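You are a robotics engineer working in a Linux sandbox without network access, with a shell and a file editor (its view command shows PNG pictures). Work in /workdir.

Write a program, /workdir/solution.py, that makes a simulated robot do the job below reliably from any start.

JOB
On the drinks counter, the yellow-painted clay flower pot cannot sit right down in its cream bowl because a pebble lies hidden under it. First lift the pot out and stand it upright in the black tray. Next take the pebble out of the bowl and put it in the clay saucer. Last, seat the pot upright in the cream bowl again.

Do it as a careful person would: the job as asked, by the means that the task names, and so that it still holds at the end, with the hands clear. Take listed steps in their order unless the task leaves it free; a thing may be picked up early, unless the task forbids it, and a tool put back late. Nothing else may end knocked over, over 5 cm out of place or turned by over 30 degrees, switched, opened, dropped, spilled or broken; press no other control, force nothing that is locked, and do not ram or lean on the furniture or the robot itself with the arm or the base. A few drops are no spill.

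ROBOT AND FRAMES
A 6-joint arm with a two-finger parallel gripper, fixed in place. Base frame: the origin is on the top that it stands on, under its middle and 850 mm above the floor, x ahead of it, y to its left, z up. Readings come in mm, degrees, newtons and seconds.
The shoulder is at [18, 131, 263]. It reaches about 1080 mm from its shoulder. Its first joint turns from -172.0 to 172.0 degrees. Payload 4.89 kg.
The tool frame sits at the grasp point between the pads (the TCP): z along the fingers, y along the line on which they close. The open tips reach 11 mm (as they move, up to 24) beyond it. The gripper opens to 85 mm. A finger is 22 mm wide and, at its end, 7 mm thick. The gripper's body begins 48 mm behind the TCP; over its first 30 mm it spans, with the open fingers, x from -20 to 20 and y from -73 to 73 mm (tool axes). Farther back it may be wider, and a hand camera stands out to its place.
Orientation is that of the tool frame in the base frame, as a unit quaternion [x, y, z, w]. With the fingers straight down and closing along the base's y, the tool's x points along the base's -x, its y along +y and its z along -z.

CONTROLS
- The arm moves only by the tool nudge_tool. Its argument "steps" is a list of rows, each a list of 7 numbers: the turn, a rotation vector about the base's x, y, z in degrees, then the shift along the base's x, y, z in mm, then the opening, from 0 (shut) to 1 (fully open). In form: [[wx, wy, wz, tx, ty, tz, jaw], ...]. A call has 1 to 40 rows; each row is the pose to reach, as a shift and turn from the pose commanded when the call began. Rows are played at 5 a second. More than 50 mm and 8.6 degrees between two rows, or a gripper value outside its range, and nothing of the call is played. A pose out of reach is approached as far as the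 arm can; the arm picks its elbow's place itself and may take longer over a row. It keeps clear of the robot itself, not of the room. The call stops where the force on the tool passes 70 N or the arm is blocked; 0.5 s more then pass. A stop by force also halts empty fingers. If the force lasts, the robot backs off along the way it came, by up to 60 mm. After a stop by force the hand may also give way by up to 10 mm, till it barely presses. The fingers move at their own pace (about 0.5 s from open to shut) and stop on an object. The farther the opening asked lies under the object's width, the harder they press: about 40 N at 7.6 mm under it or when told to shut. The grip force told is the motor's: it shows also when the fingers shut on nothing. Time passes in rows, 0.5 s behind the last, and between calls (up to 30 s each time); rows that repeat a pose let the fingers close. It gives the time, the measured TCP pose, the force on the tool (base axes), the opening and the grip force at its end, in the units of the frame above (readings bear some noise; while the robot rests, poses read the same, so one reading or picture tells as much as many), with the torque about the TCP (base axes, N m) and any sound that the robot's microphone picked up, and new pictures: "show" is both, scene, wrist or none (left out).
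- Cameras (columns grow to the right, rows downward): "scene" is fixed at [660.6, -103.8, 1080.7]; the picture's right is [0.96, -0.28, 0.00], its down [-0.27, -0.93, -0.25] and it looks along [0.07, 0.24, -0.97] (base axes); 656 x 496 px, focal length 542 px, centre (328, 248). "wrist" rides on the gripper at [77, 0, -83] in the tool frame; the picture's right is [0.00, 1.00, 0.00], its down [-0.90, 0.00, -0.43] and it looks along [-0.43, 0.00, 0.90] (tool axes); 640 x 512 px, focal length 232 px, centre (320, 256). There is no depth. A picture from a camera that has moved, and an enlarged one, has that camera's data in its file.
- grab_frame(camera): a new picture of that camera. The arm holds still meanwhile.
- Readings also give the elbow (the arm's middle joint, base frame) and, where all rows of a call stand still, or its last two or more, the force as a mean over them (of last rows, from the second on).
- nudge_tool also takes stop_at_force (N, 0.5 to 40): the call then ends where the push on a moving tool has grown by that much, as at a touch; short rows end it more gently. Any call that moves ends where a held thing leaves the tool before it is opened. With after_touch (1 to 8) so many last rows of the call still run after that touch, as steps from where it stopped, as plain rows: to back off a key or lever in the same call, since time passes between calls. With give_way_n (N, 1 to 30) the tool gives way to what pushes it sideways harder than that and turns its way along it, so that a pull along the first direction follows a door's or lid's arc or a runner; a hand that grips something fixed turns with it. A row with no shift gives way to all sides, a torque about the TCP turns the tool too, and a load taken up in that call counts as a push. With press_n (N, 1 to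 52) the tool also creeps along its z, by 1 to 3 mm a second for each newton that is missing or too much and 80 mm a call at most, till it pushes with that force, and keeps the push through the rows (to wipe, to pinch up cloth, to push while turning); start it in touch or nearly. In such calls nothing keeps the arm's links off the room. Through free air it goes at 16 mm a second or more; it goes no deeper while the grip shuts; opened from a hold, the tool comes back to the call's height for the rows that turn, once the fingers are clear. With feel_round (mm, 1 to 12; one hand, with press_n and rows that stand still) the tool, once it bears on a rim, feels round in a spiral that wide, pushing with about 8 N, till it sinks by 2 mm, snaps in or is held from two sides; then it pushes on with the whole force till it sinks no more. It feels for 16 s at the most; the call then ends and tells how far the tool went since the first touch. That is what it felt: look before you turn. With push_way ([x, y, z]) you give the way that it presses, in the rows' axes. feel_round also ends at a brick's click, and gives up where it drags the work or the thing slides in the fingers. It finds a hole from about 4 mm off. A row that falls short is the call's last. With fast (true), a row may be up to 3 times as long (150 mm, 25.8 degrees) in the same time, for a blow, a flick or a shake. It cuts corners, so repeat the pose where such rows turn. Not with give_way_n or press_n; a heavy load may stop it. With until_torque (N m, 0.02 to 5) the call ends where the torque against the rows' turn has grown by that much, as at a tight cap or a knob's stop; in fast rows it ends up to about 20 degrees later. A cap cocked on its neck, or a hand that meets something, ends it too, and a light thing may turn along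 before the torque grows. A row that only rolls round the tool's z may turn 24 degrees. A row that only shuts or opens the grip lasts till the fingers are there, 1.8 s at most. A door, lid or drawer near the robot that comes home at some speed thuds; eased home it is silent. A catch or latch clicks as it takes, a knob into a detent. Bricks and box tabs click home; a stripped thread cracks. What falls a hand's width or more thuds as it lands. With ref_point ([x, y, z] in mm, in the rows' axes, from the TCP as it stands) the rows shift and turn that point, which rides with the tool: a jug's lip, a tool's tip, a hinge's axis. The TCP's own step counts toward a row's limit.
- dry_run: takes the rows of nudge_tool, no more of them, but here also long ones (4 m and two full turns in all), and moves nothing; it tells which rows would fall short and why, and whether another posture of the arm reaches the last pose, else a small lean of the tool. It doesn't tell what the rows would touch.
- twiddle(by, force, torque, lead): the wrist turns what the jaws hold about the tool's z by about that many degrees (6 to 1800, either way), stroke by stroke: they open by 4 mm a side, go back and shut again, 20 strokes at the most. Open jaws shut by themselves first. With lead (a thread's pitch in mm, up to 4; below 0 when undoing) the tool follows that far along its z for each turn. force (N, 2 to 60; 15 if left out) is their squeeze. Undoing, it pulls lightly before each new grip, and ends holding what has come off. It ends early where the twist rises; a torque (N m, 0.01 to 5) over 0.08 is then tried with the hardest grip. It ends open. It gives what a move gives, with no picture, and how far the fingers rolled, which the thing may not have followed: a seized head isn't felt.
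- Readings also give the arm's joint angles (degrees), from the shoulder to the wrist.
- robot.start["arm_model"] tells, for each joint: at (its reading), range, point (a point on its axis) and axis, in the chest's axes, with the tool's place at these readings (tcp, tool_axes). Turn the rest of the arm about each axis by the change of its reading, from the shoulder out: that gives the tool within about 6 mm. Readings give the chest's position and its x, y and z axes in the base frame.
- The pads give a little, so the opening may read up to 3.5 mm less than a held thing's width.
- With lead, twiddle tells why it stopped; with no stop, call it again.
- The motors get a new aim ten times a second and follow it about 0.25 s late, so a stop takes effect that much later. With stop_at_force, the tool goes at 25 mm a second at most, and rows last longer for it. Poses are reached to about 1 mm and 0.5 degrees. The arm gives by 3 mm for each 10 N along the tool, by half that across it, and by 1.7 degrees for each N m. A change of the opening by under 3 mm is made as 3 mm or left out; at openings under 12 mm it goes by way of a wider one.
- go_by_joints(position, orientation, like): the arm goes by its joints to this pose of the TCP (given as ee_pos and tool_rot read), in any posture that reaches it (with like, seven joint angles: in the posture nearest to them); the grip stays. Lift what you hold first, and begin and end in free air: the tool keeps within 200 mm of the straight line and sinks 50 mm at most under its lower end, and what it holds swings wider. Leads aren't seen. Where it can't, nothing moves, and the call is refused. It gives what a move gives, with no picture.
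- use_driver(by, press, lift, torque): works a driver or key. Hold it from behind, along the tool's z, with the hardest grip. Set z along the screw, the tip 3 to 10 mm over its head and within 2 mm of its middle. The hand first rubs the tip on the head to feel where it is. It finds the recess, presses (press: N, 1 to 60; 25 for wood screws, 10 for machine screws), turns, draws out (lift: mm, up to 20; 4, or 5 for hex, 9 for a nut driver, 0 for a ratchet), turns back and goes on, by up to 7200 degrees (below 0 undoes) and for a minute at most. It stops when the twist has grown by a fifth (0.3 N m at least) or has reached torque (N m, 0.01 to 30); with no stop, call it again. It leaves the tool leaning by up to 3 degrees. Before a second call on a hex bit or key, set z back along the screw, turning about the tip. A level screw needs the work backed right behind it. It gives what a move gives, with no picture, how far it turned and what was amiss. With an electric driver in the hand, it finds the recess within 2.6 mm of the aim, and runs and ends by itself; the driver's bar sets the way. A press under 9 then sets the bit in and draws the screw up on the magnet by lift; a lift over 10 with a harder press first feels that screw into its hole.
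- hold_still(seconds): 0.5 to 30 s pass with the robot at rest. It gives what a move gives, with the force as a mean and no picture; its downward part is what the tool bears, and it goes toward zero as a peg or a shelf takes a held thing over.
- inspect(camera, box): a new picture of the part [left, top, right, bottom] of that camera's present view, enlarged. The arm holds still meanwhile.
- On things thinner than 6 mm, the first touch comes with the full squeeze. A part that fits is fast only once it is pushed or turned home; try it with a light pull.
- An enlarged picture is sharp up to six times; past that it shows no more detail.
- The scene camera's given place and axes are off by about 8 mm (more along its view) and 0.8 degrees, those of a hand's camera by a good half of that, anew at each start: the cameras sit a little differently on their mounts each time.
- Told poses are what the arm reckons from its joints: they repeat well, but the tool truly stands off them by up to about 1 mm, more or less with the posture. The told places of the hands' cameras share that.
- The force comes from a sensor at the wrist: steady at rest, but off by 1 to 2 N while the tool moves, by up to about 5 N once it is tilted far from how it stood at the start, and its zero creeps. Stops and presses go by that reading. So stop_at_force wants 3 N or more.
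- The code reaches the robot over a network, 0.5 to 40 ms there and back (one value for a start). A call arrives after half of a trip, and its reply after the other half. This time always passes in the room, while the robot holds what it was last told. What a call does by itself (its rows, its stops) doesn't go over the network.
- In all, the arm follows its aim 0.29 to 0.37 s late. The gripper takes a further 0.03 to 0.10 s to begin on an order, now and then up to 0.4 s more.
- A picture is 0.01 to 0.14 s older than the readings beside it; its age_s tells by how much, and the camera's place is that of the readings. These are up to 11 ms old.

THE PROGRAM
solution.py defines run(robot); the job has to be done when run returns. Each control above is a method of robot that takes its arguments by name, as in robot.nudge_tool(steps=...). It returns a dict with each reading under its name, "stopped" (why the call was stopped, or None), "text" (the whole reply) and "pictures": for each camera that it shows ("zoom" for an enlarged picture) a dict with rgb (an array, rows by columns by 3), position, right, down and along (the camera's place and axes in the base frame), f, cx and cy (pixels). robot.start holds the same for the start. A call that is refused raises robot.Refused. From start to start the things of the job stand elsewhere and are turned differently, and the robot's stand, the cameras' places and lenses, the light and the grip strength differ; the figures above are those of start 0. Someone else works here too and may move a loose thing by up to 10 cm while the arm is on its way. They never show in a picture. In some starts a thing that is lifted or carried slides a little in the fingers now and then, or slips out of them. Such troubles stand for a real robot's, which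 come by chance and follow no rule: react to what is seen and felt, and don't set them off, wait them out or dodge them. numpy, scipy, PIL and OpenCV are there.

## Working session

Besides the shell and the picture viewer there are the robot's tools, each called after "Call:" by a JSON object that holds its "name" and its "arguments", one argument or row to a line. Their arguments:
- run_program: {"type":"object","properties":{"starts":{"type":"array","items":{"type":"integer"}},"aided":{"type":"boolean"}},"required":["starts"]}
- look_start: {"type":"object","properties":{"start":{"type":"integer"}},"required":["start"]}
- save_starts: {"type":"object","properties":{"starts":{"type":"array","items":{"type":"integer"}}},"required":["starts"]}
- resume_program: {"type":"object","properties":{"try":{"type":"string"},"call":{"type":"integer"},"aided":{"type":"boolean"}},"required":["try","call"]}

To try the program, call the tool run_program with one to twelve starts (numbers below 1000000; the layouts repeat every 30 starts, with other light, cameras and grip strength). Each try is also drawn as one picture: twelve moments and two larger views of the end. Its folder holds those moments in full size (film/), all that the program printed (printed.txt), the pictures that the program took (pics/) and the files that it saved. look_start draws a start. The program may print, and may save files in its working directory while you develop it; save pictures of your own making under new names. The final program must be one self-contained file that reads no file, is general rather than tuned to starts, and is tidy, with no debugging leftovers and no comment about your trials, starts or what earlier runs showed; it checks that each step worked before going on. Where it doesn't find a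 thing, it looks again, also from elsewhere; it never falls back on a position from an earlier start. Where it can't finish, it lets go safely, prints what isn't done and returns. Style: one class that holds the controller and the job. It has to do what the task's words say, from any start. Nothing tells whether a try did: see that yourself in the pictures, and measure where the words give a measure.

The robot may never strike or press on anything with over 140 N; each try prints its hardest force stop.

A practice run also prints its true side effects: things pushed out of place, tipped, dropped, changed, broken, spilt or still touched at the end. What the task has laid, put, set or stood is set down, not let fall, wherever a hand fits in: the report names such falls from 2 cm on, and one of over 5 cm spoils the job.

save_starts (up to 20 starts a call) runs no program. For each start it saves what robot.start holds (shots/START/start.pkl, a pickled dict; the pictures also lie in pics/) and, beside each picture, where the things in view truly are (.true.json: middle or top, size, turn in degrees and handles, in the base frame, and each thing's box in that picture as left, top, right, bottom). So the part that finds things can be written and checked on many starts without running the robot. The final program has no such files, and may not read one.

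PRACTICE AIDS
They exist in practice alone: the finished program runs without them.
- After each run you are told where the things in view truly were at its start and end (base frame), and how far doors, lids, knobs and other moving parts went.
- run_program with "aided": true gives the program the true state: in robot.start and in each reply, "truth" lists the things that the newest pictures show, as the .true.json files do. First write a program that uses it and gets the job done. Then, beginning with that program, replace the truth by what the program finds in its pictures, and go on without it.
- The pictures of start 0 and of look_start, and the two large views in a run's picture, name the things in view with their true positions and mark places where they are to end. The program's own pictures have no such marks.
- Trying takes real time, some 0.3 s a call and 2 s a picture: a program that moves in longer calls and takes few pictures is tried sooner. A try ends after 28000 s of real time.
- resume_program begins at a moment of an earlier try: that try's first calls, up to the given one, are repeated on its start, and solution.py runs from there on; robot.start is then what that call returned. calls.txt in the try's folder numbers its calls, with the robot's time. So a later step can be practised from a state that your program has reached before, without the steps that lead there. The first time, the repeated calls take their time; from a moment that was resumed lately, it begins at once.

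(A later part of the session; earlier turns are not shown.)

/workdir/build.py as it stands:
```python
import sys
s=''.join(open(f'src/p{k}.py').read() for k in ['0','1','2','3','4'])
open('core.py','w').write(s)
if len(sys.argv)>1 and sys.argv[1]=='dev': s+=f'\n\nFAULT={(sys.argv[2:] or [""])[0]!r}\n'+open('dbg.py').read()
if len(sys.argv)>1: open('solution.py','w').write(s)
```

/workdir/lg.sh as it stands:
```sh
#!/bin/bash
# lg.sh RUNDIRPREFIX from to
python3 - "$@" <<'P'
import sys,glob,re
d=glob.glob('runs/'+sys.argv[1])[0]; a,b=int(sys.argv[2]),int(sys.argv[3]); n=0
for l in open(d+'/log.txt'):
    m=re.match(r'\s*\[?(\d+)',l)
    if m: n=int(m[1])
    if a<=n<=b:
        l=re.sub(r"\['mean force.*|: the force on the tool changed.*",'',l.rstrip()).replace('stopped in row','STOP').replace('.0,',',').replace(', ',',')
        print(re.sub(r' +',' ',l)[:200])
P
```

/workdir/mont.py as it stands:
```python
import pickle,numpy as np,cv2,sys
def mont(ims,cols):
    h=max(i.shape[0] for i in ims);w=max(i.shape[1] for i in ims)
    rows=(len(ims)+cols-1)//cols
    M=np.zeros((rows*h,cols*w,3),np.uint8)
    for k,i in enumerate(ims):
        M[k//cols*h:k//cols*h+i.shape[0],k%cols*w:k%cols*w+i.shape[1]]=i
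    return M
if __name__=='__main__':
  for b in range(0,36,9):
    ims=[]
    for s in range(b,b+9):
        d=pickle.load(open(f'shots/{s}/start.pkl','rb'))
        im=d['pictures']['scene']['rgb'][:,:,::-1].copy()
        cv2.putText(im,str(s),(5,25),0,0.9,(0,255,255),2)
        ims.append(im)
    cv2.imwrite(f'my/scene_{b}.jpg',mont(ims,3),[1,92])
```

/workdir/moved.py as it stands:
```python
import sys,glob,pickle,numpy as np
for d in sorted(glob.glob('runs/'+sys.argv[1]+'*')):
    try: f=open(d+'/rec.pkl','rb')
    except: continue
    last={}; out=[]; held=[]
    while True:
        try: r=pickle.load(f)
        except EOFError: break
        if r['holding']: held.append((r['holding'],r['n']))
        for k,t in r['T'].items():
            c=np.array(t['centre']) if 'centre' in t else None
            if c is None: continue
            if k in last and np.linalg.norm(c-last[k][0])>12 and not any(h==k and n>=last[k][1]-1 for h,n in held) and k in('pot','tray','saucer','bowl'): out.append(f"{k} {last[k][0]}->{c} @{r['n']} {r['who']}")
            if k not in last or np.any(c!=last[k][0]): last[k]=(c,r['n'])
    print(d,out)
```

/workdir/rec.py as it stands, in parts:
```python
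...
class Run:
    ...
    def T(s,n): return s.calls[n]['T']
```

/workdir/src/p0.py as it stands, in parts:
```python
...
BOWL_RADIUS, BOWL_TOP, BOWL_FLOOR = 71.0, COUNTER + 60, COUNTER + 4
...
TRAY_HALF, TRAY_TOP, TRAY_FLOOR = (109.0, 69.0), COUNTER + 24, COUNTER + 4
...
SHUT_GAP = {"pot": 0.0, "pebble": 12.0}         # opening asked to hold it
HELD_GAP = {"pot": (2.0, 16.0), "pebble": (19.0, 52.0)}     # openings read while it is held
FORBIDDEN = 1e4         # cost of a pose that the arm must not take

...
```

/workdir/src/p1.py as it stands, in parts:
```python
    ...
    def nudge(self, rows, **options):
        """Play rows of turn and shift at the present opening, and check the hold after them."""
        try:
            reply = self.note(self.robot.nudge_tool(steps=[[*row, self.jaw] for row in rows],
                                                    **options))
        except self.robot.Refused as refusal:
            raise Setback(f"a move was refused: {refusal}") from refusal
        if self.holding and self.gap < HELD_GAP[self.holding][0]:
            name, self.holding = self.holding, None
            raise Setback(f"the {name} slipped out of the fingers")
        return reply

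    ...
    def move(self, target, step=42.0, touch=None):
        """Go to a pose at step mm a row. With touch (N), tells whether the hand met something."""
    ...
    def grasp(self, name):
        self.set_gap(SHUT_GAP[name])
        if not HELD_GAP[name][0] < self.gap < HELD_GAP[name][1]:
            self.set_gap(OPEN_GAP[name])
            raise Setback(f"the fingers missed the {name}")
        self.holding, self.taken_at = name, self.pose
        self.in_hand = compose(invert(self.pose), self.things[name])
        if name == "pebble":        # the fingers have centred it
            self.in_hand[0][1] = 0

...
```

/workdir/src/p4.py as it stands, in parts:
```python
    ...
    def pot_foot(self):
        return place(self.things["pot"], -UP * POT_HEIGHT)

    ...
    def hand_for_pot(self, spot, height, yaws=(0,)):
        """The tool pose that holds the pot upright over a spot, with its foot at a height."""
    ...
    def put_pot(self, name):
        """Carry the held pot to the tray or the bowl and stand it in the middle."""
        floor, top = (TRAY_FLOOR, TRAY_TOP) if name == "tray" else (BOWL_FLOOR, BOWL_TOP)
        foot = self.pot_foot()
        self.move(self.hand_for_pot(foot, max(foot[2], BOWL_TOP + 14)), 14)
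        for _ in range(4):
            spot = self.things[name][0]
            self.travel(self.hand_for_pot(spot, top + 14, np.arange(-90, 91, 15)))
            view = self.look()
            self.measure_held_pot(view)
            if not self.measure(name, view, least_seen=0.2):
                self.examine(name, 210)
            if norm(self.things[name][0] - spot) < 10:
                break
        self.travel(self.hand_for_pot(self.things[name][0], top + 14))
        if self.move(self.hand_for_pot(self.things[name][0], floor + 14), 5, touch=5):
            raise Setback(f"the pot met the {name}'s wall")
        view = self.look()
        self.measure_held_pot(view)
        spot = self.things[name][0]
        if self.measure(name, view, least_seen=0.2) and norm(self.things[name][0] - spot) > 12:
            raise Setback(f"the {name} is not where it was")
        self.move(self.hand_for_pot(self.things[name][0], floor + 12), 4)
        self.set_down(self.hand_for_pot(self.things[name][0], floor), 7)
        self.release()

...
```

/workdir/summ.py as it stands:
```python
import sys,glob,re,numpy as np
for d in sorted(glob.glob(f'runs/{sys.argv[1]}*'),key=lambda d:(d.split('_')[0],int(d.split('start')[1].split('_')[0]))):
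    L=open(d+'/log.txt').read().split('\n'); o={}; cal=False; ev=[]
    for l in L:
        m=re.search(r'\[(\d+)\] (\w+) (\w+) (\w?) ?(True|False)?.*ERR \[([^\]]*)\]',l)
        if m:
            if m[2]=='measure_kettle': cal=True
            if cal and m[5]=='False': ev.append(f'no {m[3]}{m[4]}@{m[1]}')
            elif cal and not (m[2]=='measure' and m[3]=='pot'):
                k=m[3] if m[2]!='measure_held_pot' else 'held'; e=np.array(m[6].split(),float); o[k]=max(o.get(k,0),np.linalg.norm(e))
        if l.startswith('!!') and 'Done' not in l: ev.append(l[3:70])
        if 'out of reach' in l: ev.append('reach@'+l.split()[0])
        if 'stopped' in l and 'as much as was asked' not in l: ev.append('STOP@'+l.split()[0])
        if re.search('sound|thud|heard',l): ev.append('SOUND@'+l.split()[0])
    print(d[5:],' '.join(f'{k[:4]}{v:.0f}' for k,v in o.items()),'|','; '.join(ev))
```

```bash
cd /workdir && python3 summ.py 012 | cut -c1-420; python3 moved.py 012; grep -l leant runs/012*/log.txt; grep -h FAKE runs/012*/log.txt | wc -l; ./lg.sh 012_start58 62 92
```

```text
012_start52 kett4 pot2 held4 tray2 bowl2 pebb4 sauc1 | Setback: the pot is not where it was; no pebblew@59; Setback: the pebble is not where it was; no saucerw@76; no bowlw@89; Setback: the pot is not where it was
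012_start53 kett3 pot4 held4 tray3 bowl2 pebb4 sauc1 | Setback: the pot is not where it was; no pebblew@59; Setback: the pebble is not where it was; Setback: the pot is not where it was
012_start54 kett6 pot3 held4 tray1 bowl2 pebb5 sauc1 | Setback: the pot is not where it was; no pebblew@61; Setback: the pebble is not where it was; STOP@75; Setback: the pebble slipped out of the fingers; no saucerw@92; no bowlw@103; Setback: the pot is not where it was
012_start55 kett1 pot3 held6 tray2 bowl2 pebb4 sauc3 | Setback: the pot is not where it was; Setback: the pebble is not where it was; no bowlw@82; Setback: the pot is not where it was
012_start57 kett3 pot4 held3 tray1 bowl2 pebb4 sauc1 | Setback: the pot is not where it was; Setback: the pebble is not where it was; no bowlw@84; Setback: the pot is not where it was; no bowlw@110
012_start58 kett3 pot3 held5 tray1 bowl2 pebb4 sauc2 | Setback: the pot is not where it was; no pebblew@59; Setback: the pebble is not where it was; no pebblew@63; no pebbles@64; no saucerw@79; no bowlw@92; Setback: the pot is not where it was
runs/012_start52 []
runs/012_start53 []
runs/012_start54 []
runs/012_start55 []
runs/012_start57 []
runs/012_start58 []
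36
62 pebble_in_saucer>examine 100.0 [758.7,81.9,144.1] F [-0.1,-0.3,0.4] gap 54.7 0.1 q [85,-99]
 [63] measure pebble w False [761.1 62.5 45.6] yaw -78 ERR [ 50.1 -64.5 -0.4] tilt 0 yaw -81.0 s0.42a0.40 s0.40a0.53 s0.38a0.50 s1.00a0.17
 [64] measure pebble s False [761.1 62.5 45.6] yaw -78 ERR [ 50.1 -64.5 -0.4] tilt 0 yaw -81.0 s1.00a0.15 s1.00a0.19 s1.00a0.33 s0.00a0.00
65 pebble_in_saucer>examine>find 105.0 [718.7,58.6,328.3] F [-0.3,0.2,0.2] gap 54.7 0.1 q [80,-12]
 [66] measure pebble w True [708. 124.6 45.5] yaw 103 ERR [-3. -2.4 -0.5] tilt 0 yaw -81.0 ev1.49,0.48,0.39 s1.00a1.00
67 pebble_in_saucer>examine 109.7 [700.9,160.7,138.8] F [0.1,-0.4,0.8] gap 54.7 0.0 q [93,-94]
 [68] measure pebble w True [707. 125.4 45.5] yaw -79 ERR [-4. -1.6 -0.5] tilt 0 yaw -81.0 s1.00a0.69 s1.00a0.29 s1.00a0.79 s1.00a0.98
 [68] measure bowl w True [724.3 132.5 90.2] ERR [-1.7 0.5] tilt 0 yaw -89.0 ev0.93,0.10,0.10 s0.81a1.00
69 pick_pebble>set_gap 111.4 [701,160.7,138.9] F [0,-0.3,0.7] gap 54.7 0.0 q [93,-94] 
70 pick_pebble 112.5 [709.4,127.8,127.6] F [-0.4,0.2,0.7] gap 54.7 0.1 q [85,-99]
 [71] measure pebble w True [707.9 124.3 45.6] yaw -79 ERR [-3.1 -2.7 -0.4] tilt 0 yaw -81.0 s0.94a0.40 s0.85a0.37 s1.00a0.56 s1.00a1.00
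72 pick_pebble 113.7 [710.6,126,124.0] F [-0.7,-0.1,1.2] gap 54.7 0.2 q [85,-99]
73 pick_pebble 116.3 [710.6,126.5,76.0] F [-0.8,0.2,1.0] gap 54.7 0.1 q [86,-98]
74 pick_pebble>lower 119.8 [724.5,129.4,62.8] F [-0.9,-0.1,1.5] gap 55.1 0.1 q [84,-99]
75 pick_pebble>grasp>set_gap 121.4 [725.1,129.3,64.9] F [-1.7,-0.2,5.5] gap 33.1 23.1 q [84,-98] 
76 pick_pebble 123.8 [724.2,129.2,133.1] F [-0.3,0.1,0.2] gap 27.7 23.0 q [82,-99]
 FAKE MOVE ('saucer',) [ 84.8 -13.6 0. ]
77 put_pebble 124.9 [724.8,129.2,147.9] F [-0.5,0.1,-0.2] gap 27.7 22.6 q [81,-99]
78 put_pebble 129.3 [1062.5,54.7,108.3] F [1.3,-0.8,-1.2] gap 27.4 23.0 q [21,-153]
 [79] measure saucer w False [1073. 48.7 49.9] ERR [ 84. -14.3] tilt 0 yaw 107.0 s0.21a0.10 s0.10a0.00 s0.08a0.25 s0.67a0.00
80 put_pebble>examine 131.9 [1010.2,106.3,213.0] F [1.5,-0.9,-0.2] gap 27.4 22.9 q [31,-138]
 [81] measure saucer w True [988.6 63.1 50. ] ERR [-0.4 0.1] tilt 0 yaw 107.0 ev0.52 s0.46a1.00
82 put_pebble>examine 134.1 [940.4,135,213.4] F [1.4,-0.9,0.2] gap 27.4 23.5 q [46,-120]
 [83] measure saucer w True [987.6 62.4 49.9] ERR [-1.4 -0.6] tilt 0 yaw 107.0 ev0.81 s0.79a1.00
84 put_pebble 136.8 [983.7,69,106.3] F [0.8,-0.3,0.3] gap 27.4 22.3 q [30,-120]
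 [85] measure saucer w True [987.6 62.6 49.3] ERR [-1.4 -0.4] tilt 0 yaw 107.0 ev0.74,0.15,0.12 s0.71a1.00
86 put_pebble 137.8 [983.9,69,104.1] F [0.8,-0.1,-0.2] gap 27.4 23.1 q [31,-120]
87 put_pebble 139.3 [984,68.9,85.6] F [0.4,-0.1,0.2] gap 27.4 22.5 q [31,-120]
88 put_pebble>set_down>lower 142.0 [984.2,68.8,74.7] F [0.9,-0.2,1.8] gap 27.4 22.8 q [31,-120] ['STOP 11
89 put_pebble>release>set_gap 143.7 [984.1,68.9,74.7] F [0.7,0,0.8] gap 55.1 0.0 q [31,-120] 
90 put_pebble>release 145.9 [981.1,75.5,133.7] F [0.5,-0.3,0.6] gap 55.1 0.0 q [30,-120]
91 pebble_in_saucer>examine 147.1 [967,92.7,147.6] F [0.2,-0.2,0.4] gap 55.1 0.0 q [29,-124]
 [92] measure pebble w True [998.7 61.9 45.5] yaw 113 ERR [-2.3 -1.1 -2.5] tilt 0 yaw -66.0 ev1.69,0.38,0.35 s1.00a1.00
 [92] measure bowl w False [724.3 132.5 90.2] ERR [-1.7 0.5] tilt 0 yaw -89.0 s0.19a0.00 s0.06a1.00 s0.25a0.00 s0.06a1.00
 [92] measure saucer w True [987.4 62.8 49.6] ERR [-1.6 -0.2] tilt 0 yaw 107.0 ev0.97 s0.96a1.00
```

```bash
cd /workdir && ./lg.sh 012_start58 16 61 | grep -v "measure tray\|examine" | cut -c1-170; python3 - <<'E'
from rec import *
R=Run('012_start58'); last=None
for n,c in R.calls.items():
    t=c['T'].get('pebble'); b=c['T'].get('bowl')
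    k=(t and (t['centre'],t['yaw'],t['tilt']), b and b['centre'])
    if k!=last and n<80: print(n,c['who'],k)
    last=k
E
```

```text
 [16] measure pot w True [704.1 128.6 108.5] lean 20.5 ERR [-1.9 -0.4 1.5] tilt 20 yaw -89.0 ev1.10,0.43,0.22 s1.00a1.00
 [16] fit_pot pot [705.4 129.3 104.4] lean 19.3 ERR [-0.6 0.3 -2.6] tilt 20 yaw -89.0 s1.00a1.00
 FAKE MOVE ('pot',) [19.2 63.5 0. ]
17 pick_pot>set_gap 36.0 [676.8,127.6,286.5] F [0.4,-0.7,-0.6] gap 44.5 0.1 q [98,-13] 
18 pick_pot 38.1 [676.6,250.3,179.1] F [1.3,-0.9,-0.4] gap 44.5 0.0 q [104,-5]
!! Setback: the pot is not where it was
20 back_off>set_gap 39.7 [676.6,250.2,179.0] F [1.6,-0.8,-0.6] gap 44.5 0.1 q [104,-5] 
21 back_off 41.9 [665,256.1,246.2] F [1.4,-0.8,-0.9] gap 44.5 0.1 q [102,-4]
 [23] measure pot w True [706. 131. 108.8] lean 19.7 ERR [0. 2. 1.8] tilt 20 yaw -89.0 ev0.95,0.16,0.12 s0.83a1.00
 [25] measure pot w True [705. 130.3 109.4] lean 19.2 ERR [-1. 1.3 2.4] tilt 20 yaw -89.0 ev1.08,0.12 s1.00a1.00
 [27] measure pot w True [703.8 128.5 108.8] lean 19.8 ERR [-2.2 -0.5 1.8] tilt 20 yaw -89.0 ev1.10,0.43,0.15 s1.00a1.00
 [27] fit_pot pot [705.2 129.2 105.1] lean 19.0 ERR [-0.8 0.2 -1.9] tilt 20 yaw -89.0 s1.00a1.00
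28 pick_pot>set_gap 51.4 [676.6,126.7,286.4] F [0.6,-0.4,-0.7] gap 44.5 0.1 q [98,-13] 
29 pick_pot 53.5 [666.7,190.4,183.1] F [1.3,-0.8,-0.3] gap 44.5 0.0 q [109,0]
31 pick_pot 56.2 [682.4,183.2,138.9] F [1.3,-0.7,-0.1] gap 44.5 0.0 q [109,-1]
32 pick_pot>grasp>set_gap 58.1 [682.6,183.3,139.2] F [3.5,-0.6,1.4] gap 5.7 22.2 q [109,-1] 
33 pick_pot 59.3 [682.1,183.2,158.8] F [1.6,-0.8,-3.4] gap 5.7 21.9 q [108,-1]
 [34] measure_held_pot pot w [702.4 134.8 123.7] lean 21.8 ERR [-0.6 4.8 -0.3] tilt 21 yaw -92.0 s0.52a0.92 s0.54a0.92 s0.54a0.92 s0.52a0.72 [ 3.7 -51.5 -2.6]
 FAKE MOVE ('tray',) [ 56.9 -51.4 0. ]
35 put_pot 62.1 [715.1,185.2,194.4] F [0.1,-0.5,-2.6] gap 5.7 22.7 q [84,-1]
36 put_pot 65.1 [609.5,84.6,158.2] F [0.3,-0.2,-2.5] gap 5.7 21.7 q [110,-10]
 [37] measure_held_pot pot w [616.9 30.3 116.1] lean 2.7 ERR [-0.1 -0.7 -3.9] tilt 2 yaw -91.0 s0.54a1.00 [ 2.3 -53.5 1.2]
38 put_pot 66.2 [609.2,84.5,164.4] F [0.5,-0.1,-2.5] gap 5.7 22.1 q [110,-10]
39 put_pot 68.2 [550.7,139.5,164.3] F [0.4,-0.2,-2.2] gap 5.7 21.6 q [117,-5]
 [40] measure_held_pot pot w [558.6 86. 119.1] lean 0.6 ERR [ 0.6 -1. -4.9] tilt 2 yaw -91.0 s0.54a1.00 [ 2.5 -54.1 2.1]
41 put_pot 69.3 [549.3,140.9,165.6] F [0,0.1,-2.7] gap 5.7 22.3 q [118,-5]
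42 put_pot 70.9 [549.4,140.5,144.6] F [0,-0.2,-1.9] gap 5.7 21.5 q [118,-5]
 [43] measure_held_pot pot w [558.4 89.5 101.4] lean 1.9 ERR [ 1.4 0.5 -2.6] tilt 2 yaw -91.0 s0.52a1.00 [ 2.5 -53.7 -0.5]
44 put_pot 72.1 [549.1,139.2,140.1] F [0.1,-0.5,-2.1] gap 5.7 21.7 q [117,-5]
45 put_pot>set_down>lower 74.8 [548.7,139.2,128.3] F [-0.2,-0.3,-1.4] gap 5.7 22.2 q [118,-4] ['STOP 11
46 put_pot>release>set_gap 76.5 [548.7,139.2,128.2] F [-0.2,-0.2,0.8] gap 44.1 0.1 q [118,-4] 
47 put_pot>release 78.7 [550.3,151.7,187.2] F [0.3,-0.1,0.8] gap 44.1 0.0 q [114,-3]
 [49] measure pot w True [565.4 74.1 96.4] lean 30.0 ERR [ 11.4 -12.9 9.4] tilt 0 yaw -92.0 ev1.08,0.12 s1.00a1.00
 [51] measure pot w True [548.6 87.1 92.4] lean 1.7 ERR [-5.4 0.1 5.4] tilt 0 yaw -92.0 ev1.10,0.20 s1.00a1.00
 [51] fit_pot pot [553. 86.8 85.9] lean 0.6 ERR [-1. -0.2 -1.1] tilt 0 yaw -92.0 s1.00a1.00
 [52] measure bowl s True [725.3 132.4 90. ] ERR [-0.7 0.4] tilt 0 yaw -89.0 ev1.09,0.33,0.25 s1.00a1.00
 [54] measure bowl w True [724.7 132.4 90.2] ERR [-1.3 0.4] tilt 0 yaw -89.0 ev1.01 s0.90a1.00
 [56] measure pebble w True [708. 125. 45.6] yaw -78 ERR [-3. -2. -0.4] tilt 0 yaw -81.0 s1.00a0.83 s1.00a0.27 s1.00a0.42 s1.00a0.96
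 [56] measure bowl w True [724.4 132.5 90.2] ERR [-1.6 0.5] tilt 0 yaw -89.0 ev0.89,0.17 s0.79a1.00
 FAKE MOVE ('bowl','pebble') [ 53. -62.5 0. ]
57 pick_pebble>set_gap 92.8 [721,152.2,144.8] F [-0.3,0.2,0.2] gap 54.7 0.1 q [90,-100] 
58 pick_pebble 94.7 [763.8,64.5,126.9] F [-0.4,0.3,0.6] gap 54.7 0.0 q [76,-104]
 [59] measure pebble w False [761.1 62.5 45.6] yaw -78 ERR [ 50.1 -64.5 -0.4] tilt 0 yaw -81.0 s0.40a0.42 s0.52a0.52 s0.52a0.72 s1.00a0.19
!! Setback: the pebble is not where it was
60 back_off>set_gap 96.6 [763.7,64.7,126.8] F [-0.4,0.3,0.7] gap 54.7 0.0 q [76,-104] 
61 back_off 98.8 [768.6,68.6,196.4] F [-0.4,-0.2,0.5] gap 54.7 0.1 q [71,-104]
1 survey (None, [725.0, 130.0, 61.0])
3 survey>examine (([726.0, 131.0, 46.0], -89.0, 0), [725.0, 130.0, 61.0])
32 pick_pot>grasp>set_gap (([725.0, 131.0, 46.0], -90.0, 1), [724.0, 129.0, 61.0])
33 pick_pot (([725.0, 131.0, 46.0], -90.0, 0), [724.0, 129.0, 61.0])
36 put_pot (([711.0, 127.0, 46.0], -81.0, 0), [726.0, 132.0, 61.0])
75 pick_pebble>grasp>set_gap (([722.0, 127.0, 49.0], -88.0, 19), [726.0, 132.0, 61.0])
76 pick_pebble (([719.0, 126.0, 112.0], -87.0, 36), [726.0, 132.0, 61.0])
77 put_pebble (([719.0, 126.0, 127.0], -87.0, 36), [726.0, 132.0, 61.0])
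78 put_pebble (([1072.0, 46.0, 89.0], -39.0, 55), [726.0, 132.0, 61.0])
```

```bash
cd /workdir && cat > bowlmove.py <<'E'
import sys,glob,pickle,numpy as np
for d in sorted(glob.glob('runs/'+sys.argv[1]+'*')):
    f=open(d+'/rec.pkl','rb'); last={}; out=[]
    while True:
        try: r=pickle.load(f)
        except EOFError: break
        for k in ('bowl','tray','saucer','kettle'):
            t=r['T'].get(k)
            if not t: continue
            c=np.r_[t['centre'],t['yaw']%180 if k=='kettle' else t['yaw'],t['tilt']]
            if k in last and np.abs((c-last[k]+90)%180-90).max()>1.5: out.append(f"{k}{(c-last[k]).astype(int).tolist()}@{r['n']}:{r['who'][:22]}")
            last[k]=c
    print(d[5:],*out)
E
python3 bowlmove.py 010; python3 bowlmove.py 012
```

```text
010_start0 bowl[-2, 0, -1, -2, -1]@23:pick_pot bowl[-2, 2, 0, 0, 0]@96:put_pot>set_down>lower
010_start11 bowl[-1, -1, 0, -2, 1]@22:pick_pot>grasp>set_gap
010_start12 bowl[0, 3, 0, 0, 0]@82:put_pot>set_down>lower
010_start13
010_start14
010_start15
010_start16
010_start17
010_start18
010_start19 bowl[0, 3, 0, 0, 0]@82:put_pot>set_down>lower
010_start21
010_start6
012_start52 bowl[1, 2, 0, 0, 0]@124:put_pot>set_down>lower
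012_start53
012_start54
012_start55
012_start57 bowl[-2, 0, 0, -1, -1]@34:pick_pot
012_start58 bowl[2, 3, 0, 2, 0]@36:put_pot
```

```bash
cd /workdir && grep -H "pick_pebble>grasp" runs/009*/log.txt runs/010*/log.txt runs/012*/log.txt | grep -o "gap [0-9.]*" | sort | uniq -c | tr '\n' ';'; echo; grep -H "pick_pot>grasp" runs/009*/log.txt runs/010*/log.txt runs/012*/log.txt | grep -o "gap [0-9.]*" | sort | uniq -c| tr '\n' ';'; echo;  grep -H "pick_pot>grasp" runs/009*/log.txt runs/010*/log.txt runs/012*/log.txt | grep -o "gap [0-9.]* [0-9]*" | cut -d' ' -f3 | sort -n | uniq -c| tr '\n' ';'
```

```text
      1 gap 103.8;      1 gap 106.3;      1 gap 108.0;      1 gap 109.5;      1 gap 110.0;      1 gap 111.1;      1 gap 115.3;      1 gap 116.1;      1 gap 116.5;      1 gap 121.4;      1 gap 123.0;      1 gap 127.9;      1 gap 134.0;      1 gap 147.9;      1 gap 33.1;      1 gap 36.0;      1 gap 39.1;      1 gap 39.7;      1 gap 39.9;      1 gap 40.0;      8 gap 40.3;      2 gap 40.4;      7 gap 40.5;      2 gap 40.6;      1 gap 40.7;      8 gap 40.8;      4 gap 40.9;      1 gap 82.5;      1 gap 83.7;      1 gap 83.9;      2 gap 84.6;      2 gap 85.0;      1 gap 85.1;      1 gap 86.0;      1 gap 86.2;      1 gap 86.3;      1 gap 86.5;      2 gap 86.6;      1 gap 86.7;      1 gap 86.8;      1 gap 87.1;      1 gap 87.2;      1 gap 87.9;      1 gap 88.5;      1 gap 88.7;      1 gap 88.9;      1 gap 89.2;      1 gap 89.5;
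      1 gap 122.2;      1 gap 123.3;      1 gap 123.6;      1 gap 124.0;      1 gap 124.2;      1 gap 124.5;      2 gap 125.0;      1 gap 125.6;      1 gap 125.7;      1 gap 127.2;      1 gap 129.2;      1 gap 131.0;      1 gap 142.5;      1 gap 143.5;      1 gap 146.5;      1 gap 148.7;      1 gap 149.0;      1 gap 160.0;      1 gap 163.0;      1 gap 166.9;      1 gap 174.1;      1 gap 180.3;      1 gap 181.4;      1 gap 187.0;      1 gap 191.6;      7 gap 4.4;      3 gap 4.5;      2 gap 4.6;      3 gap 4.8;      1 gap 4.9;      1 gap 40.1;      1 gap 41.5;      1 gap 42.0;      1 gap 42.3;      1 gap 42.9;      1 gap 43.2;      3 gap 43.4;      1 gap 43.5;      1 gap 43.6;      1 gap 44.0;      2 gap 44.1;      1 gap 44.8;      2 gap 45.0;      1 gap 45.2;      1 gap 45.4;      1 gap 45.6;      1 gap 45.7;      1 gap 45.9;      1 gap 46.2;      1 gap 47.4;      3 gap 5.1;      1 gap 5.2;      4 gap 5.3;      3 gap 5.6;      3 gap 5.7;      2 gap 5.9;      1 gap 57.5;      1 gap 58.1;      1 gap 59.8;      2 gap 6.0;      2 gap 6.1;      1 gap 6.4;      1 gap 6.7;      1 gap 60.2;      1 gap 61.4;      1 gap 62.8;      1 gap 7.0;      1 gap 7.1;      9 gap 7.2;      2 gap 7.3;      2 gap 7.5;      2 gap 7.6;      1 gap 7.7;
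     56 ;      3 20;      3 21;      3 22;      2 24;      7 25;      2 27;      1 30;      1 32;      1 33;      5 34;      5 35;      2 36;      3 37;      6 38;      2 39;      5 40;      3 41;      2 42;
```

```bash
cd /workdir && python3 - <<'E'
def sub(f,a,b):
    s=open(f).read(); assert s.count(a)==1,(f,a,s.count(a)); open(f,'w').write(s.replace(a,b))
sub('src/p0.py','HELD_GAP = {"pot": (2.0, 16.0), "pebble": (19.0, 52.0)}     # openings read while it is held\n',
 'HELD_GAP = {"pot": (3.0, 16.0), "pebble": (37.0, 48.0)}     # openings read in a square grip\nCARRY_HEIGHT = BOWL_TOP + 17                    # of the pot\'s foot\n')
sub('src/p1.py','self.gap < HELD_GAP[self.holding][0]:','self.gap < HELD_GAP[self.holding][0] / 2:')
sub('src/p1.py','f"the fingers missed the {name}"','f"the fingers did not take the {name} squarely"')
sub('src/p4.py','''        floor, top = (TRAY_FLOOR, TRAY_TOP) if name == "tray" else (BOWL_FLOOR, BOWL_TOP)
        foot = self.pot_foot()
        self.move(self.hand_for_pot(foot, max(foot[2], BOWL_TOP + 14)), 14)
''','''        floor = TRAY_FLOOR if name == "tray" else BOWL_FLOOR
        self.move(self.hand_for_pot(self.pot_foot(), CARRY_HEIGHT), 14)
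''')
sub('src/p4.py','self.hand_for_pot(spot, top + 14, np','self.hand_for_pot(spot, CARRY_HEIGHT, np')
sub('src/p4.py','self.hand_for_pot(self.things[name][0], top + 14))','self.hand_for_pot(self.things[name][0], CARRY_HEIGHT))')
E
python3 build.py dev BC
```

```text
(no output)
```

Call:
{"name": "run_program", "arguments": {
  "starts": [58,65,69,56,59],
  "aided": true
}}

```text
start 58: the program ran to its end; ended at 267 s after 161 calls; force stops 0; side effects: none; picture: runs/013_start58/film.png
truly, at the start (base frame, mm): painted flower pot middle [706.0, 129.0, 107.0], turned -89.0 degrees; soil block tray middle [558.0, 87.0, 43.0], turned -91.0 degrees; large clay saucer middle [989.0, 63.0, 41.0], turned 107.0 degrees; snack bowl middle [725.0, 130.0, 61.0], turned -90.0 degrees
truly, at the end (base frame, mm): painted flower pot middle [723.0, 127.0, 88.0], turned -95.0 degrees; soil block tray middle [558.0, 87.0, 43.0], turned -91.0 degrees; painted pebble middle [991.0, 61.0, 48.0], turned -43.0 degrees; large clay saucer middle [989.0, 63.0, 41.0], turned 107.0 degrees; snack bowl middle [722.0, 127.0, 61.0], turned -92.0 degrees; kettle lid middle [805.0, -161.0, 245.0], turned to -0.0 degrees (shut 0.0, open 82.0); kettle switch middle [753.0, -63.0, 68.0], turned to 0.0 degrees (shut 0.0, open 14.0); kettle middle [777.0, -160.0, 144.0], turned -180.0 degrees; kettle base middle [808.0, -160.0, 42.0], turned 180.0 degrees
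truly, parts that move: kettle lid turns from 0 (shut) to 82 (open) degrees: -0 at the start, -0 to -0 on the way, -0 at the end; kettle switch turns from 0 (shut) to 14 (open) degrees: 0 at the start, 0 to 0 on the way, 0 at the end; drink mats drawer slides from 0 (shut) to 330 (open) mm: 0 at the start, 0 to 0 on the way, 0 at the end; popcorn maker switch turns from 0 (shut) to 44 (open) degrees: -0 at the start, -0 to -0 on the way, -0 at the end; spoons drawer slides from 0 (shut) to 330 (open) mm: 0 at the start, 0 to 0 on the way, 0 at the end
Setback: fake slip
Setback: the pebble slipped out of the fingers
Setback: fake slip
Setback: the fingers did not take the pebble squarely
Setback: fake slip
Done: the pebble lies in the saucer and the pot sits upright in the bowl.

start 65: the program ran to its end; ended at 224 s after 132 calls; force stops 0; side effects: bench pebble tipped; picture: runs/013_start65/film.png
truly, at the start (base frame, mm): painted flower pot middle [634.0, 129.0, 107.0], turned -89.0 degrees; soil block tray middle [314.0, 122.0, 43.0], turned 70.0 degrees; large clay saucer middle [1015.0, -14.0, 41.0], turned 153.0 degrees; snack bowl middle [653.0, 130.0, 61.0], turned -90.0 degrees; kettle lid middle [755.0, -161.0, 245.0], turned to -0.0 degrees (shut 0.0, open 82.0); kettle middle [727.0, -160.0, 144.0], turned -180.0 degrees; kettle switch middle [703.0, -63.0, 68.0], turned to 0.0 degrees (shut 0.0, open 14.0); patio heater dial middle [645.0, -395.0, 425.0], turned to -0.0 degrees (shut 0.0, open 140.0); kettle base middle [758.0, -160.0, 42.0], turned 180.0 degrees; festoon dimmer dial middle [755.0, -395.0, 425.0], turned to -0.0 degrees (shut 0.0, open 140.0)
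truly, at the end (base frame, mm): painted flower pot middle [651.0, 129.0, 88.0], turned -101.0 degrees; soil block tray middle [314.0, 122.0, 43.0], turned 70.0 degrees; painted pebble middle [1015.0, -19.0, 47.0], turned 124.0 degrees; large clay saucer middle [1015.0, -14.0, 41.0], turned 153.0 degrees; snack bowl middle [651.0, 129.0, 61.0], turned -92.0 degrees; kettle lid middle [755.0, -161.0, 245.0], turned to -0.0 degrees (shut 0.0, open 82.0); kettle switch middle [703.0, -63.0, 68.0], turned to 0.0 degrees (shut 0.0, open 14.0); kettle middle [727.0, -160.0, 144.0], turned -180.0 degrees; kettle base middle [758.0, -160.0, 42.0], turned 180.0 degrees; drink mats drawer middle [547.0, 86.0, -93.0], slid to 0.0 (shut 0.0, open 330.0)
truly, parts that move: kettle lid turns from 0 (shut) to 82 (open) degrees: -0 at the start, -0 to -0 on the way, -0 at the end; kettle switch turns from 0 (shut) to 14 (open) degrees: 0 at the start, 0 to 0 on the way, 0 at the end; patio heater dial turns from 0 (shut) to 140 (open) degrees: -0 at the start, -0 to -0 on the way, -0 at the end; festoon dimmer dial turns from 0 (shut) to 140 (open) degrees: -0 at the start, -0 to -0 on the way, -0 at the end; drink mats drawer slides from 0 (shut) to 330 (open) mm: 0 at the start, 0 to 0 on the way, 0 at the end; popcorn maker switch turns from 0 (shut) to 44 (open) degrees: -0 at the start, -0 to -0 on the way, -0 at the end; spoons drawer slides from 0 (shut) to 330 (open) mm: 0 at the start, 0 to 0 on the way, 0 at the end
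Setback: fake slip
Setback: fake slip
Setback: fake slip
Done: the pebble lies in the saucer and the pot sits upright in the bowl.

start 69: the program ran to its end; ended at 308 s after 190 calls; force stops 0; side effects: bench pebble was dropped, not set down; painted pebble was let fall 9 cm into its place; picture: runs/013_start69/film.png
truly, at the start (base frame, mm): painted flower pot middle [851.0, 95.0, 107.0], turned -89.0 degrees; soil block tray middle [507.0, 156.0, 43.0], turned -166.0 degrees; large clay saucer middle [1051.0, 48.0, 41.0], turned -99.0 degrees; snack bowl middle [870.0, 96.0, 61.0], turned -90.0 degrees; kettle lid middle [805.0, -161.0, 245.0], turned to -0.0 degrees (shut 0.0, open 82.0); patio heater dial middle [695.0, -395.0, 425.0], turned to -0.0 degrees (shut 0.0, open 140.0); kettle middle [777.0, -160.0, 144.0], turned -180.0 degrees; kettle switch middle [753.0, -63.0, 68.0], turned to 0.0 degrees (shut 0.0, open 14.0); festoon dimmer dial middle [805.0, -395.0, 425.0], turned to -0.0 degrees (shut 0.0, open 140.0); kettle base middle [808.0, -160.0, 42.0], turned 180.0 degrees
truly, at the end (base frame, mm): painted flower pot middle [505.0, 157.0, 87.0], turned -96.0 degrees; soil block tray middle [507.0, 156.0, 43.0], turned -166.0 degrees; painted pebble middle [958.0, 17.0, 42.0], turned -135.0 degrees; large clay saucer middle [1055.0, 49.0, 41.0], turned -98.0 degrees; snack bowl middle [867.0, 90.0, 61.0], turned -86.0 degrees; kettle lid middle [805.0, -161.0, 245.0], turned to -0.0 degrees (shut 0.0, open 82.0); kettle middle [777.0, -160.0, 144.0], turned 180.0 degrees; kettle switch middle [752.0, -63.0, 68.0], turned to 0.0 degrees (shut 0.0, open 14.0); popcorn maker switch middle [1114.0, -154.0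, 163.0], turned to -0.0 degrees (shut 0.0, open 44.0); kettle base middle [808.0, -160.0, 42.0], turned -180.0 degrees; festoon dimmer dial middle [805.0, -395.0, 425.0], turned to -0.0 degrees (shut 0.0, open 140.0)
truly, parts that move: kettle lid turns from 0 (shut) to 82 (open) degrees: -0 at the start, -0 to -0 on the way, -0 at the end; patio heater dial turns from 0 (shut) to 140 (open) degrees: -0 at the start, -0 to -0 on the way, -0 at the end; kettle switch turns from 0 (shut) to 14 (open) degrees: 0 at the start, 0 to 0 on the way, 0 at the end; festoon dimmer dial turns from 0 (shut) to 140 (open) degrees: -0 at the start, -0 to -0 on the way, -0 at the end; popcorn maker switch turns from 0 (shut) to 44 (open) degrees: -0 at the start, -0 to -0 on the way, -0 at the end
Setback: fake slip
Setback: the pebble slipped out of the fingers
Setback: fake slip
Setback: the fingers did not get down beside the pebble
Setback: the fingers did not get down beside the pebble
Setback: the fingers did not get down beside the pebble
Setback: the fingers did not get down beside the pebble
Setback: the fingers did not take the pebble squarely
Setback: the fingers did not take the pebble squarely
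Setback: the fingers did not take the pebble squarely
Setback: the fingers did not take the pebble squarely
Not done: put the pebble in the saucer; seat the pot in the bowl

start 56: the program ran to its end; ended at 195 s after 117 calls; force stops 0; side effects: none; picture: runs/013_start56/film.png
truly, at the start (base frame, mm): painted flower pot middle [933.0, 79.0, 107.0], turned -89.0 degrees; soil block tray middle [624.0, 116.0, 43.0], turned -12.0 degrees; large clay saucer middle [1080.0, -92.0, 41.0], turned 161.0 degrees; snack bowl middle [952.0, 80.0, 61.0], turned -90.0 degrees; kettle switch middle [752.0, -114.0, 68.0], turned to 0.0 degrees (shut 0.0, open 14.0); kettle lid middle [804.0, -211.0, 245.0], turned to -0.0 degrees (shut 0.0, open 82.0)
truly, at the end (base frame, mm): painted flower pot middle [949.0, 79.0, 88.0], turned -95.0 degrees; soil block tray middle [624.0, 116.0, 43.0], turned -12.0 degrees; painted pebble middle [1073.0, -93.0, 48.0], turned -54.0 degrees; large clay saucer middle [1080.0, -92.0, 41.0], turned 161.0 degrees; snack bowl middle [950.0, 79.0, 61.0], turned -92.0 degrees; kettle lid middle [804.0, -211.0, 245.0], turned to -0.0 degrees (shut 0.0, open 82.0); kettle switch middle [752.0, -114.0, 68.0], turned to 0.0 degrees (shut 0.0, open 14.0); popcorn maker switch middle [1114.0, -204.0, 163.0], turned to -0.0 degrees (shut 0.0, open 44.0); kettle middle [776.0, -210.0, 144.0], turned 180.0 degrees; kettle base middle [808.0, -210.0, 42.0], turned 180.0 degrees
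truly, parts that move: kettle switch turns from 0 (shut) to 14 (open) degrees: 0 at the start, 0 to 0 on the way, 0 at the end; kettle lid turns from 0 (shut) to 82 (open) degrees: -0 at the start, -0 to -0 on the way, -0 at the end; popcorn maker switch turns from 0 (shut) to 44 (open) degrees: -0 at the start, -0 to -0 on the way, -0 at the end; drink mats drawer slides from 0 (shut) to 330 (open) mm: 0 at the start, 0 to 0 on the way, 0 at the end; spoons drawer slides from 0 (shut) to 330 (open) mm: 0 at the start, 0 to 0 on the way, 0 at the end
Setback: fake slip
Setback: the arm fell short of its aim
Setback: fake slip
Done: the pebble lies in the saucer and the pot sits upright in the bowl.

start 59: the program ran to its end; ended at 267 s after 164 calls; force stops 0; side effects: bench pebble was dropped, not set down; painted pebble was let fall 9 cm into its place; picture: runs/013_start59/film.png
truly, at the start (base frame, mm): painted flower pot middle [851.0, 125.0, 107.0], turned -89.0 degrees; soil block tray middle [499.0, 18.0, 43.0], turned -67.0 degrees; painted pebble middle [871.0, 127.0, 46.0], turned -89.0 degrees; large clay saucer middle [1098.0, -79.0, 43.0], turned -168.0 degrees; snack bowl middle [870.0, 126.0, 61.0], turned -90.0 degrees; kettle lid middle [804.0, -211.0, 245.0], turned to -0.0 degrees (shut 0.0, open 82.0); kettle middle [776.0, -210.0, 144.0], turned 180.0 degrees; patio heater dial middle [695.0, -445.0, 425.0], turned to -0.0 degrees (shut 0.0, open 140.0); kettle switch middle [752.0, -114.0, 68.0], turned to 0.0 degrees (shut 0.0, open 14.0); kettle base middle [808.0, -210.0, 42.0], turned 180.0 degrees; festoon dimmer dial middle [805.0, -445.0, 425.0], turned to -0.0 degrees (shut 0.0, open 140.0)
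truly, at the end (base frame, mm): painted flower pot middle [497.0, 15.0, 87.0], turned -96.0 degrees; soil block tray middle [499.0, 18.0, 43.0], turned -67.0 degrees; painted pebble middle [859.0, 42.0, 42.0], turned 49.0 degrees; large clay saucer middle [1098.0, -79.0, 43.0], turned -168.0 degrees; snack bowl middle [868.0, 118.0, 61.0], turned -96.0 degrees; kettle lid middle [804.0, -211.0, 245.0], turned to -0.0 degrees (shut 0.0, open 82.0); kettle switch middle [752.0, -114.0, 68.0], turned to 0.0 degrees (shut 0.0, open 14.0); kettle middle [776.0, -210.0, 144.0], turned 180.0 degrees; kettle base middle [808.0, -210.0, 42.0], turned 180.0 degrees; popcorn maker switch middle [1114.0, -204.0, 163.0], turned to -0.0 degrees (shut 0.0, open 44.0)
truly, parts that move: kettle lid turns from 0 (shut) to 82 (open) degrees: -0 at the start, -0 to -0 on the way, -0 at the end; patio heater dial turns from 0 (shut) to 140 (open) degrees: -0 at the start, -0 to -0 on the way, -0 at the end; kettle switch turns from 0 (shut) to 14 (open) degrees: 0 at the start, 0 to 0 on the way, 0 at the end; festoon dimmer dial turns from 0 (shut) to 140 (open) degrees: -0 at the start, -0 to -0 on the way, -0 at the end; popcorn maker switch turns from 0 (shut) to 44 (open) degrees: -0 at the start, -0 to -0 on the way, -0 at the end; drink mats drawer slides from 0 (shut) to 330 (open) mm: 0 at the start, 0 to 0 on the way, 0 at the end; spoons drawer slides from 0 (shut) to 330 (open) mm: 0 at the start, 0 to 0 on the way, 0 at the end
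Setback: fake slip
Setback: fake slip
Setback: the fingers did not get down beside the pebble
Setback: the fingers did not get down beside the pebble
Setback: the fingers did not get down beside the pebble
Setback: the fingers did not get down beside the pebble
Setback: the fingers did not get down beside the pebble
Setback: the fingers did not get down beside the pebble
Setback: the fingers did not get down beside the pebble
Setback: the fingers did not get down beside the pebble
Setback: the fingers did not get down beside the pebble
Not done: put the pebble in the saucer; seat the pot in the bowl
```

```bash
cd /workdir && grep -H -B1 "pebble slipped" runs/0*/log.txt | grep -v "!!\|^--" | sed 's/runs.//; s/.log.txt//; s/F \[.*gap/gap/' | cut -c1-110; ./lg.sh 013_start69 68 190 | grep "lower\|grasp\|!!\|FAKE" | cut -c1-140; python3 bowlmove.py 013
```

```text
009_start0-51 pick_pebble 86.8 [901.8, 79.7, 109.6] gap 12.0 0.1 q [49, -92] ['stopped in row 7: the held thin
009_start2-49 pick_pebble 87.0 [774.1, -385.1, 120.9] gap 11.6 0.1 q [58, -82] ['stopped in row 8: the held th
010_start0-51 pick_pebble 90.2 [900.8, 79.5, 107.0] gap 12.0 0.2 q [49, -92] ['stopped in row 6: the held thin
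010_start11-51 pick_pebble 89.6 [888.1, 77.5, 107.1] gap 11.5 0.0 q [54, -91] ['stopped in row 6: the held thi
010_start11-65 pick_pebble 109.8 [892.0, 71.2, 117.1] gap 12.3 0.1 q [54, -104] ['stopped in row 7: the held t
010_start11-79 pick_pebble 130.0 [890.5, 67.6, 123.1] gap 12.0 0.0 q [61, -105] ['stopped in row 8: the held t
010_start15-50 pick_pebble 86.2 [693.7, 78.5, 107.8] gap 12.0 0.1 q [98, -93] ['stopped in row 6: the held thi
012_start54-75 pick_pebble 117.0 [643.7, -445.3, 110.3] gap 12.0 0.2 q [79, -90] ['stopped in row 7: the held 
013_start58-64 pick_pebble 109.0 [721.7, 128.8, 128.5] gap 11.8 0.0 q [91, -87] ['stopped in row 9: the held t
013_start69-66 pick_pebble 114.1 [867.6, 96.0, 125.8] gap 12.0 0.1 q [59, -91] ['stopped in row 9: the held th
78 pick_pebble>lower 130.2 [871.3,84.4,60.9] F [0.4,-0.9,0.6] gap 55.2 0.0 q [66,-101]
79 pick_pebble>grasp>set_gap 131.8 [871,84.5,61.4] F [0.2,-0.1,0.9] gap 40.0 36.7 q [66,-101] 
 FAKE DROP pebble
!! Setback: fake slip
95 pick_pebble>lower 153.3 [960.3,13.9,73.2] F [-0.7,0.2,1.1] gap 55.6 0.0 q [9,-91] ['STOP 4
96 pick_pebble>lower 155.0 [959.2,14.7,68.8] F [1,-0.5,0.4] gap 55.6 0.0 q [11,-91] ['STOP 6
97 pick_pebble>lower 156.3 [959.4,14.6,68.7] F [0.8,-0.6,0.3] gap 55.6 0.1 q [12,-91] ['STOP 4
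!! Setback: the fingers did not get down beside the pebble
107 pick_pebble>lower 172.6 [958.5,14,68.4] F [0.4,-0.6,1.6] gap 55.6 0.1 q [13,-92] ['STOP 7
108 pick_pebble>lower 173.9 [959,13.6,68.6] F [0,-0.6,1.3] gap 55.6 0.3 q [12,-93] ['STOP 3
!! Setback: the fingers did not get down beside the pebble
118 pick_pebble>lower 188.9 [959,13.9,68.3] F [-0.4,-0.2,0.7] gap 55.6 0.1 q [14,-91] ['STOP 7
119 pick_pebble>lower 190.0 [958.8,14.2,68.4] F [0.4,0.3,0.3] gap 55.6 0.1 q [12,-90] ['STOP 3
!! Setback: the fingers did not get down beside the pebble
129 pick_pebble>lower 205.6 [958.7,14.2,68.2] F [0.5,-0.4,0.6] gap 55.6 0.0 q [11,-91] ['STOP 6
130 pick_pebble>lower 206.6 [959.7,14.1,68.7] F [0.2,-0.5,0.3] gap 55.6 0.0 q [10,-91] ['STOP 2
!! Setback: the fingers did not get down beside the pebble
140 pick_pebble>lower 222.3 [958.8,14,65.1] F [0.4,-0.7,0.2] gap 55.6 0.1 q [12,-90] ['STOP 10
141 pick_pebble>lower 223.8 [958.1,13.7,60.0] F [0.9,-0.2,0.2] gap 55.6 0.1 q [16,-90]
142 pick_pebble>grasp>set_gap 225.4 [959.2,13.5,69.4] F [0.8,-0.8,15.4] gap 30.4 37.1 q [14,-90] 
143 pick_pebble>grasp>set_gap 228.5 [959.2,13.1,76.2] F [1.1,-0.4,0.6] gap 55.2 0.1 q [12,-90] 
!! Setback: the fingers did not take the pebble squarely
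154 pick_pebble>lower 245.9 [961.2,13.6,60.3] F [-0.1,-1.4,0.4] gap 55.2 0.0 q [6,-81] ['the forearm leant on something,up to 9 N']
155 pick_pebble>grasp>set_gap 247.6 [961.1,12.8,65.9] F [-0.6,-0.9,13.3] gap 34.1 35.2 q [9,-82] 
156 pick_pebble>grasp>set_gap 250.2 [960.7,12.8,69.9] F [0.3,-0.7,1.0] gap 55.6 0.1 q [6,-82] 
!! Setback: the fingers did not take the pebble squarely
168 pick_pebble>lower 271.1 [957.3,13.5,62.4] F [0.7,-1.6,0.7] gap 55.6 0.5 q [16,-77] ['STOP 10
169 pick_pebble>grasp>set_gap 273.9 [959.3,13.5,75.8] F [-1.1,-0.6,3.8] gap 9.2 0.0 q [17,-77] 
170 pick_pebble>grasp>set_gap 275.7 [959.3,13.7,74.5] F [0.5,-1.1,1.0] gap 55.6 0.1 q [17,-77] 
!! Setback: the fingers did not take the pebble squarely
183 pick_pebble>lower 295.5 [955.8,14.3,65.6] F [1.4,-1.4,1.3] gap 55.6 0.0 q [18,-65] ['STOP 9
184 pick_pebble>lower 296.8 [955.9,14.2,65.3] F [1.4,-0.4,1.3] gap 55.6 0.0 q [18,-65] ['STOP 4
185 pick_pebble>grasp>set_gap 299.0 [957.8,14,75.7] F [-0.6,-0.6,2.9] gap 12.3 0.0 q [21,-64] 
186 pick_pebble>grasp>set_gap 300.8 [957.9,14.2,75.0] F [0.2,-0.8,0.6] gap 55.2 0.0 q [21,-64] 
!! Setback: the fingers did not take the pebble squarely
!! Not done: put the pebble in the saucer; seat the pot in the bowl
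013_start56
013_start58 bowl[0, -2, 0, 0, 0]@64:pick_pebble
013_start59 bowl[0, 2, 0, 1, 0]@67:act>drop>set_gap bowl[-2, -3, 0, 0, 0]@98:pick_pebble bowl[0, -1, 0, -2, 1]@160:pick_pebble
013_start65
013_start69 bowl[0, -2, 0, -1, 0]@66:pick_pebble bowl[0, -2, 0, 4, 0]@155:pick_pebble>grasp>set_ bowl[0, -2, 0, 3, 0]@169:pick_pebble>grasp>set_
```

```bash
cd /workdir && python3 - <<'E'
from rec import *
ims=[]
for run in ('013_start69','013_start59'):
    R=Run(run); ns=[n for n,c in R.calls.items() if 'file' in c and c['who'].startswith('pick_pebble')]
    for n in (ns[-6],ns[-1]): ims.append(cv2.imread(R.calls[n]['file']+'.png')); print(run,n,R.T(n)['pebble']['centre'],R.T(n)['pebble']['tilt'])
cv2.imwrite('my/a.jpg',mont(ims,2))
E
```

```text
013_start69 115 [958.0, 16.0, 42.0] 0
013_start69 179 [956.0, 16.0, 42.0] 0
013_start59 106 [859.0, 42.0, 42.0] 0
013_start59 156 [859.0, 42.0, 42.0] 0
```

View /workdir/my/a.jpg

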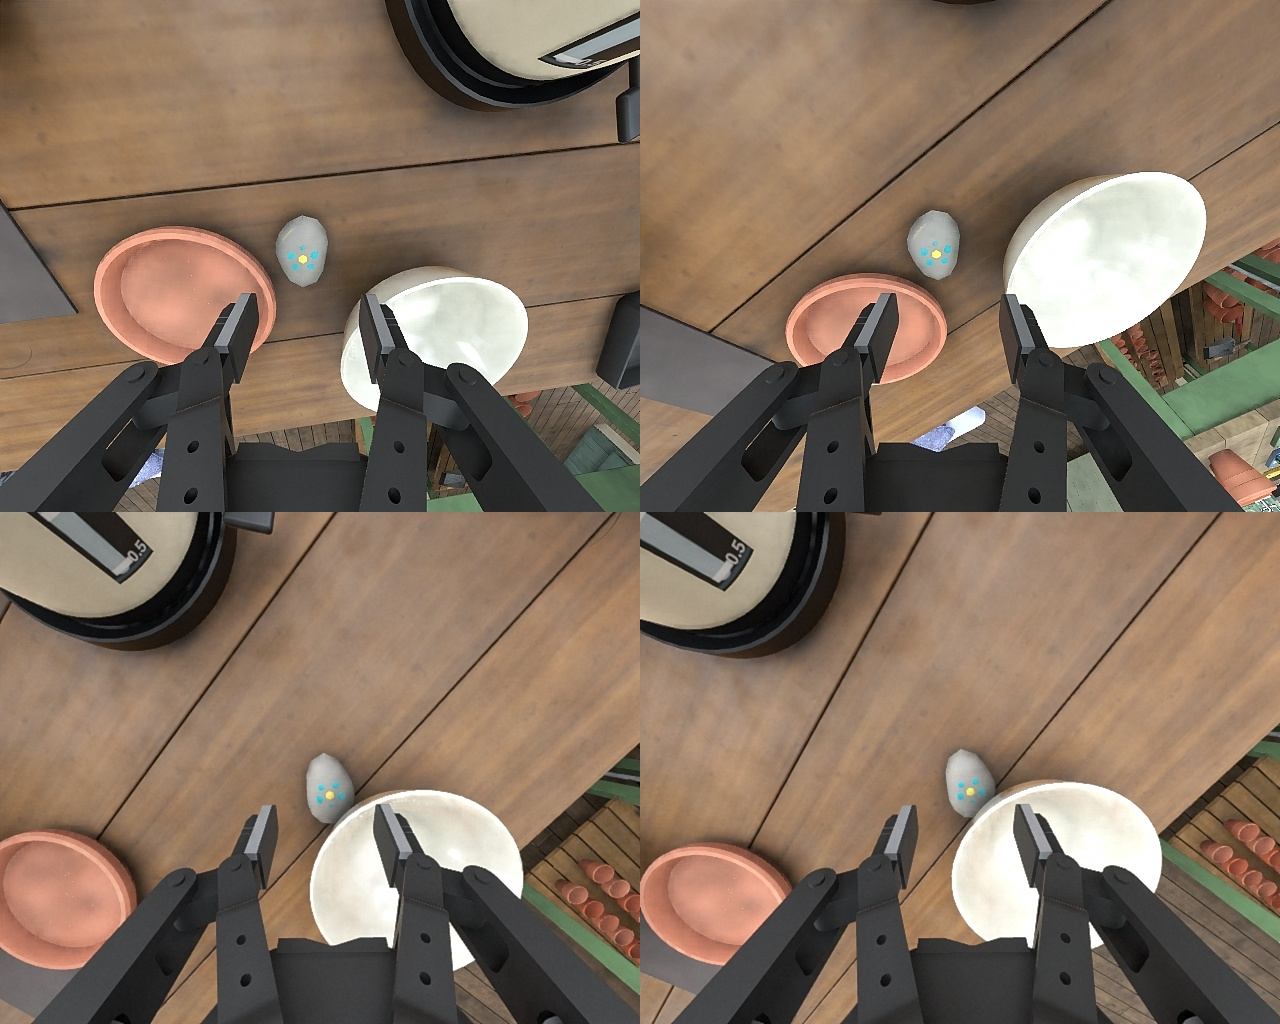

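```bash
cd /workdir && cat > solution.py <<'E'
def run(robot):
    j=12/85
    def P(t,r): print(t,r['clock'],r['ee_pos'],r['finger_gap'],r['contact_force'],r['stopped'])
    P('lift',robot.nudge_tool(steps=[[0,0,0,0,0,3,j],[0,0,0,0,0,6,j]]))
    for k in range(3): P('hold',robot.hold_still(seconds=5))
    for k in range(2): P('jiggle',robot.nudge_tool(steps=[[0,0,0,x,y,z,j] for x,y,z in [(0,3,2),(0,-3,-1),(3,0,2),(-3,0,-1)]*3+[(0,0,0)]]))
E
```

```text
(no output)
```

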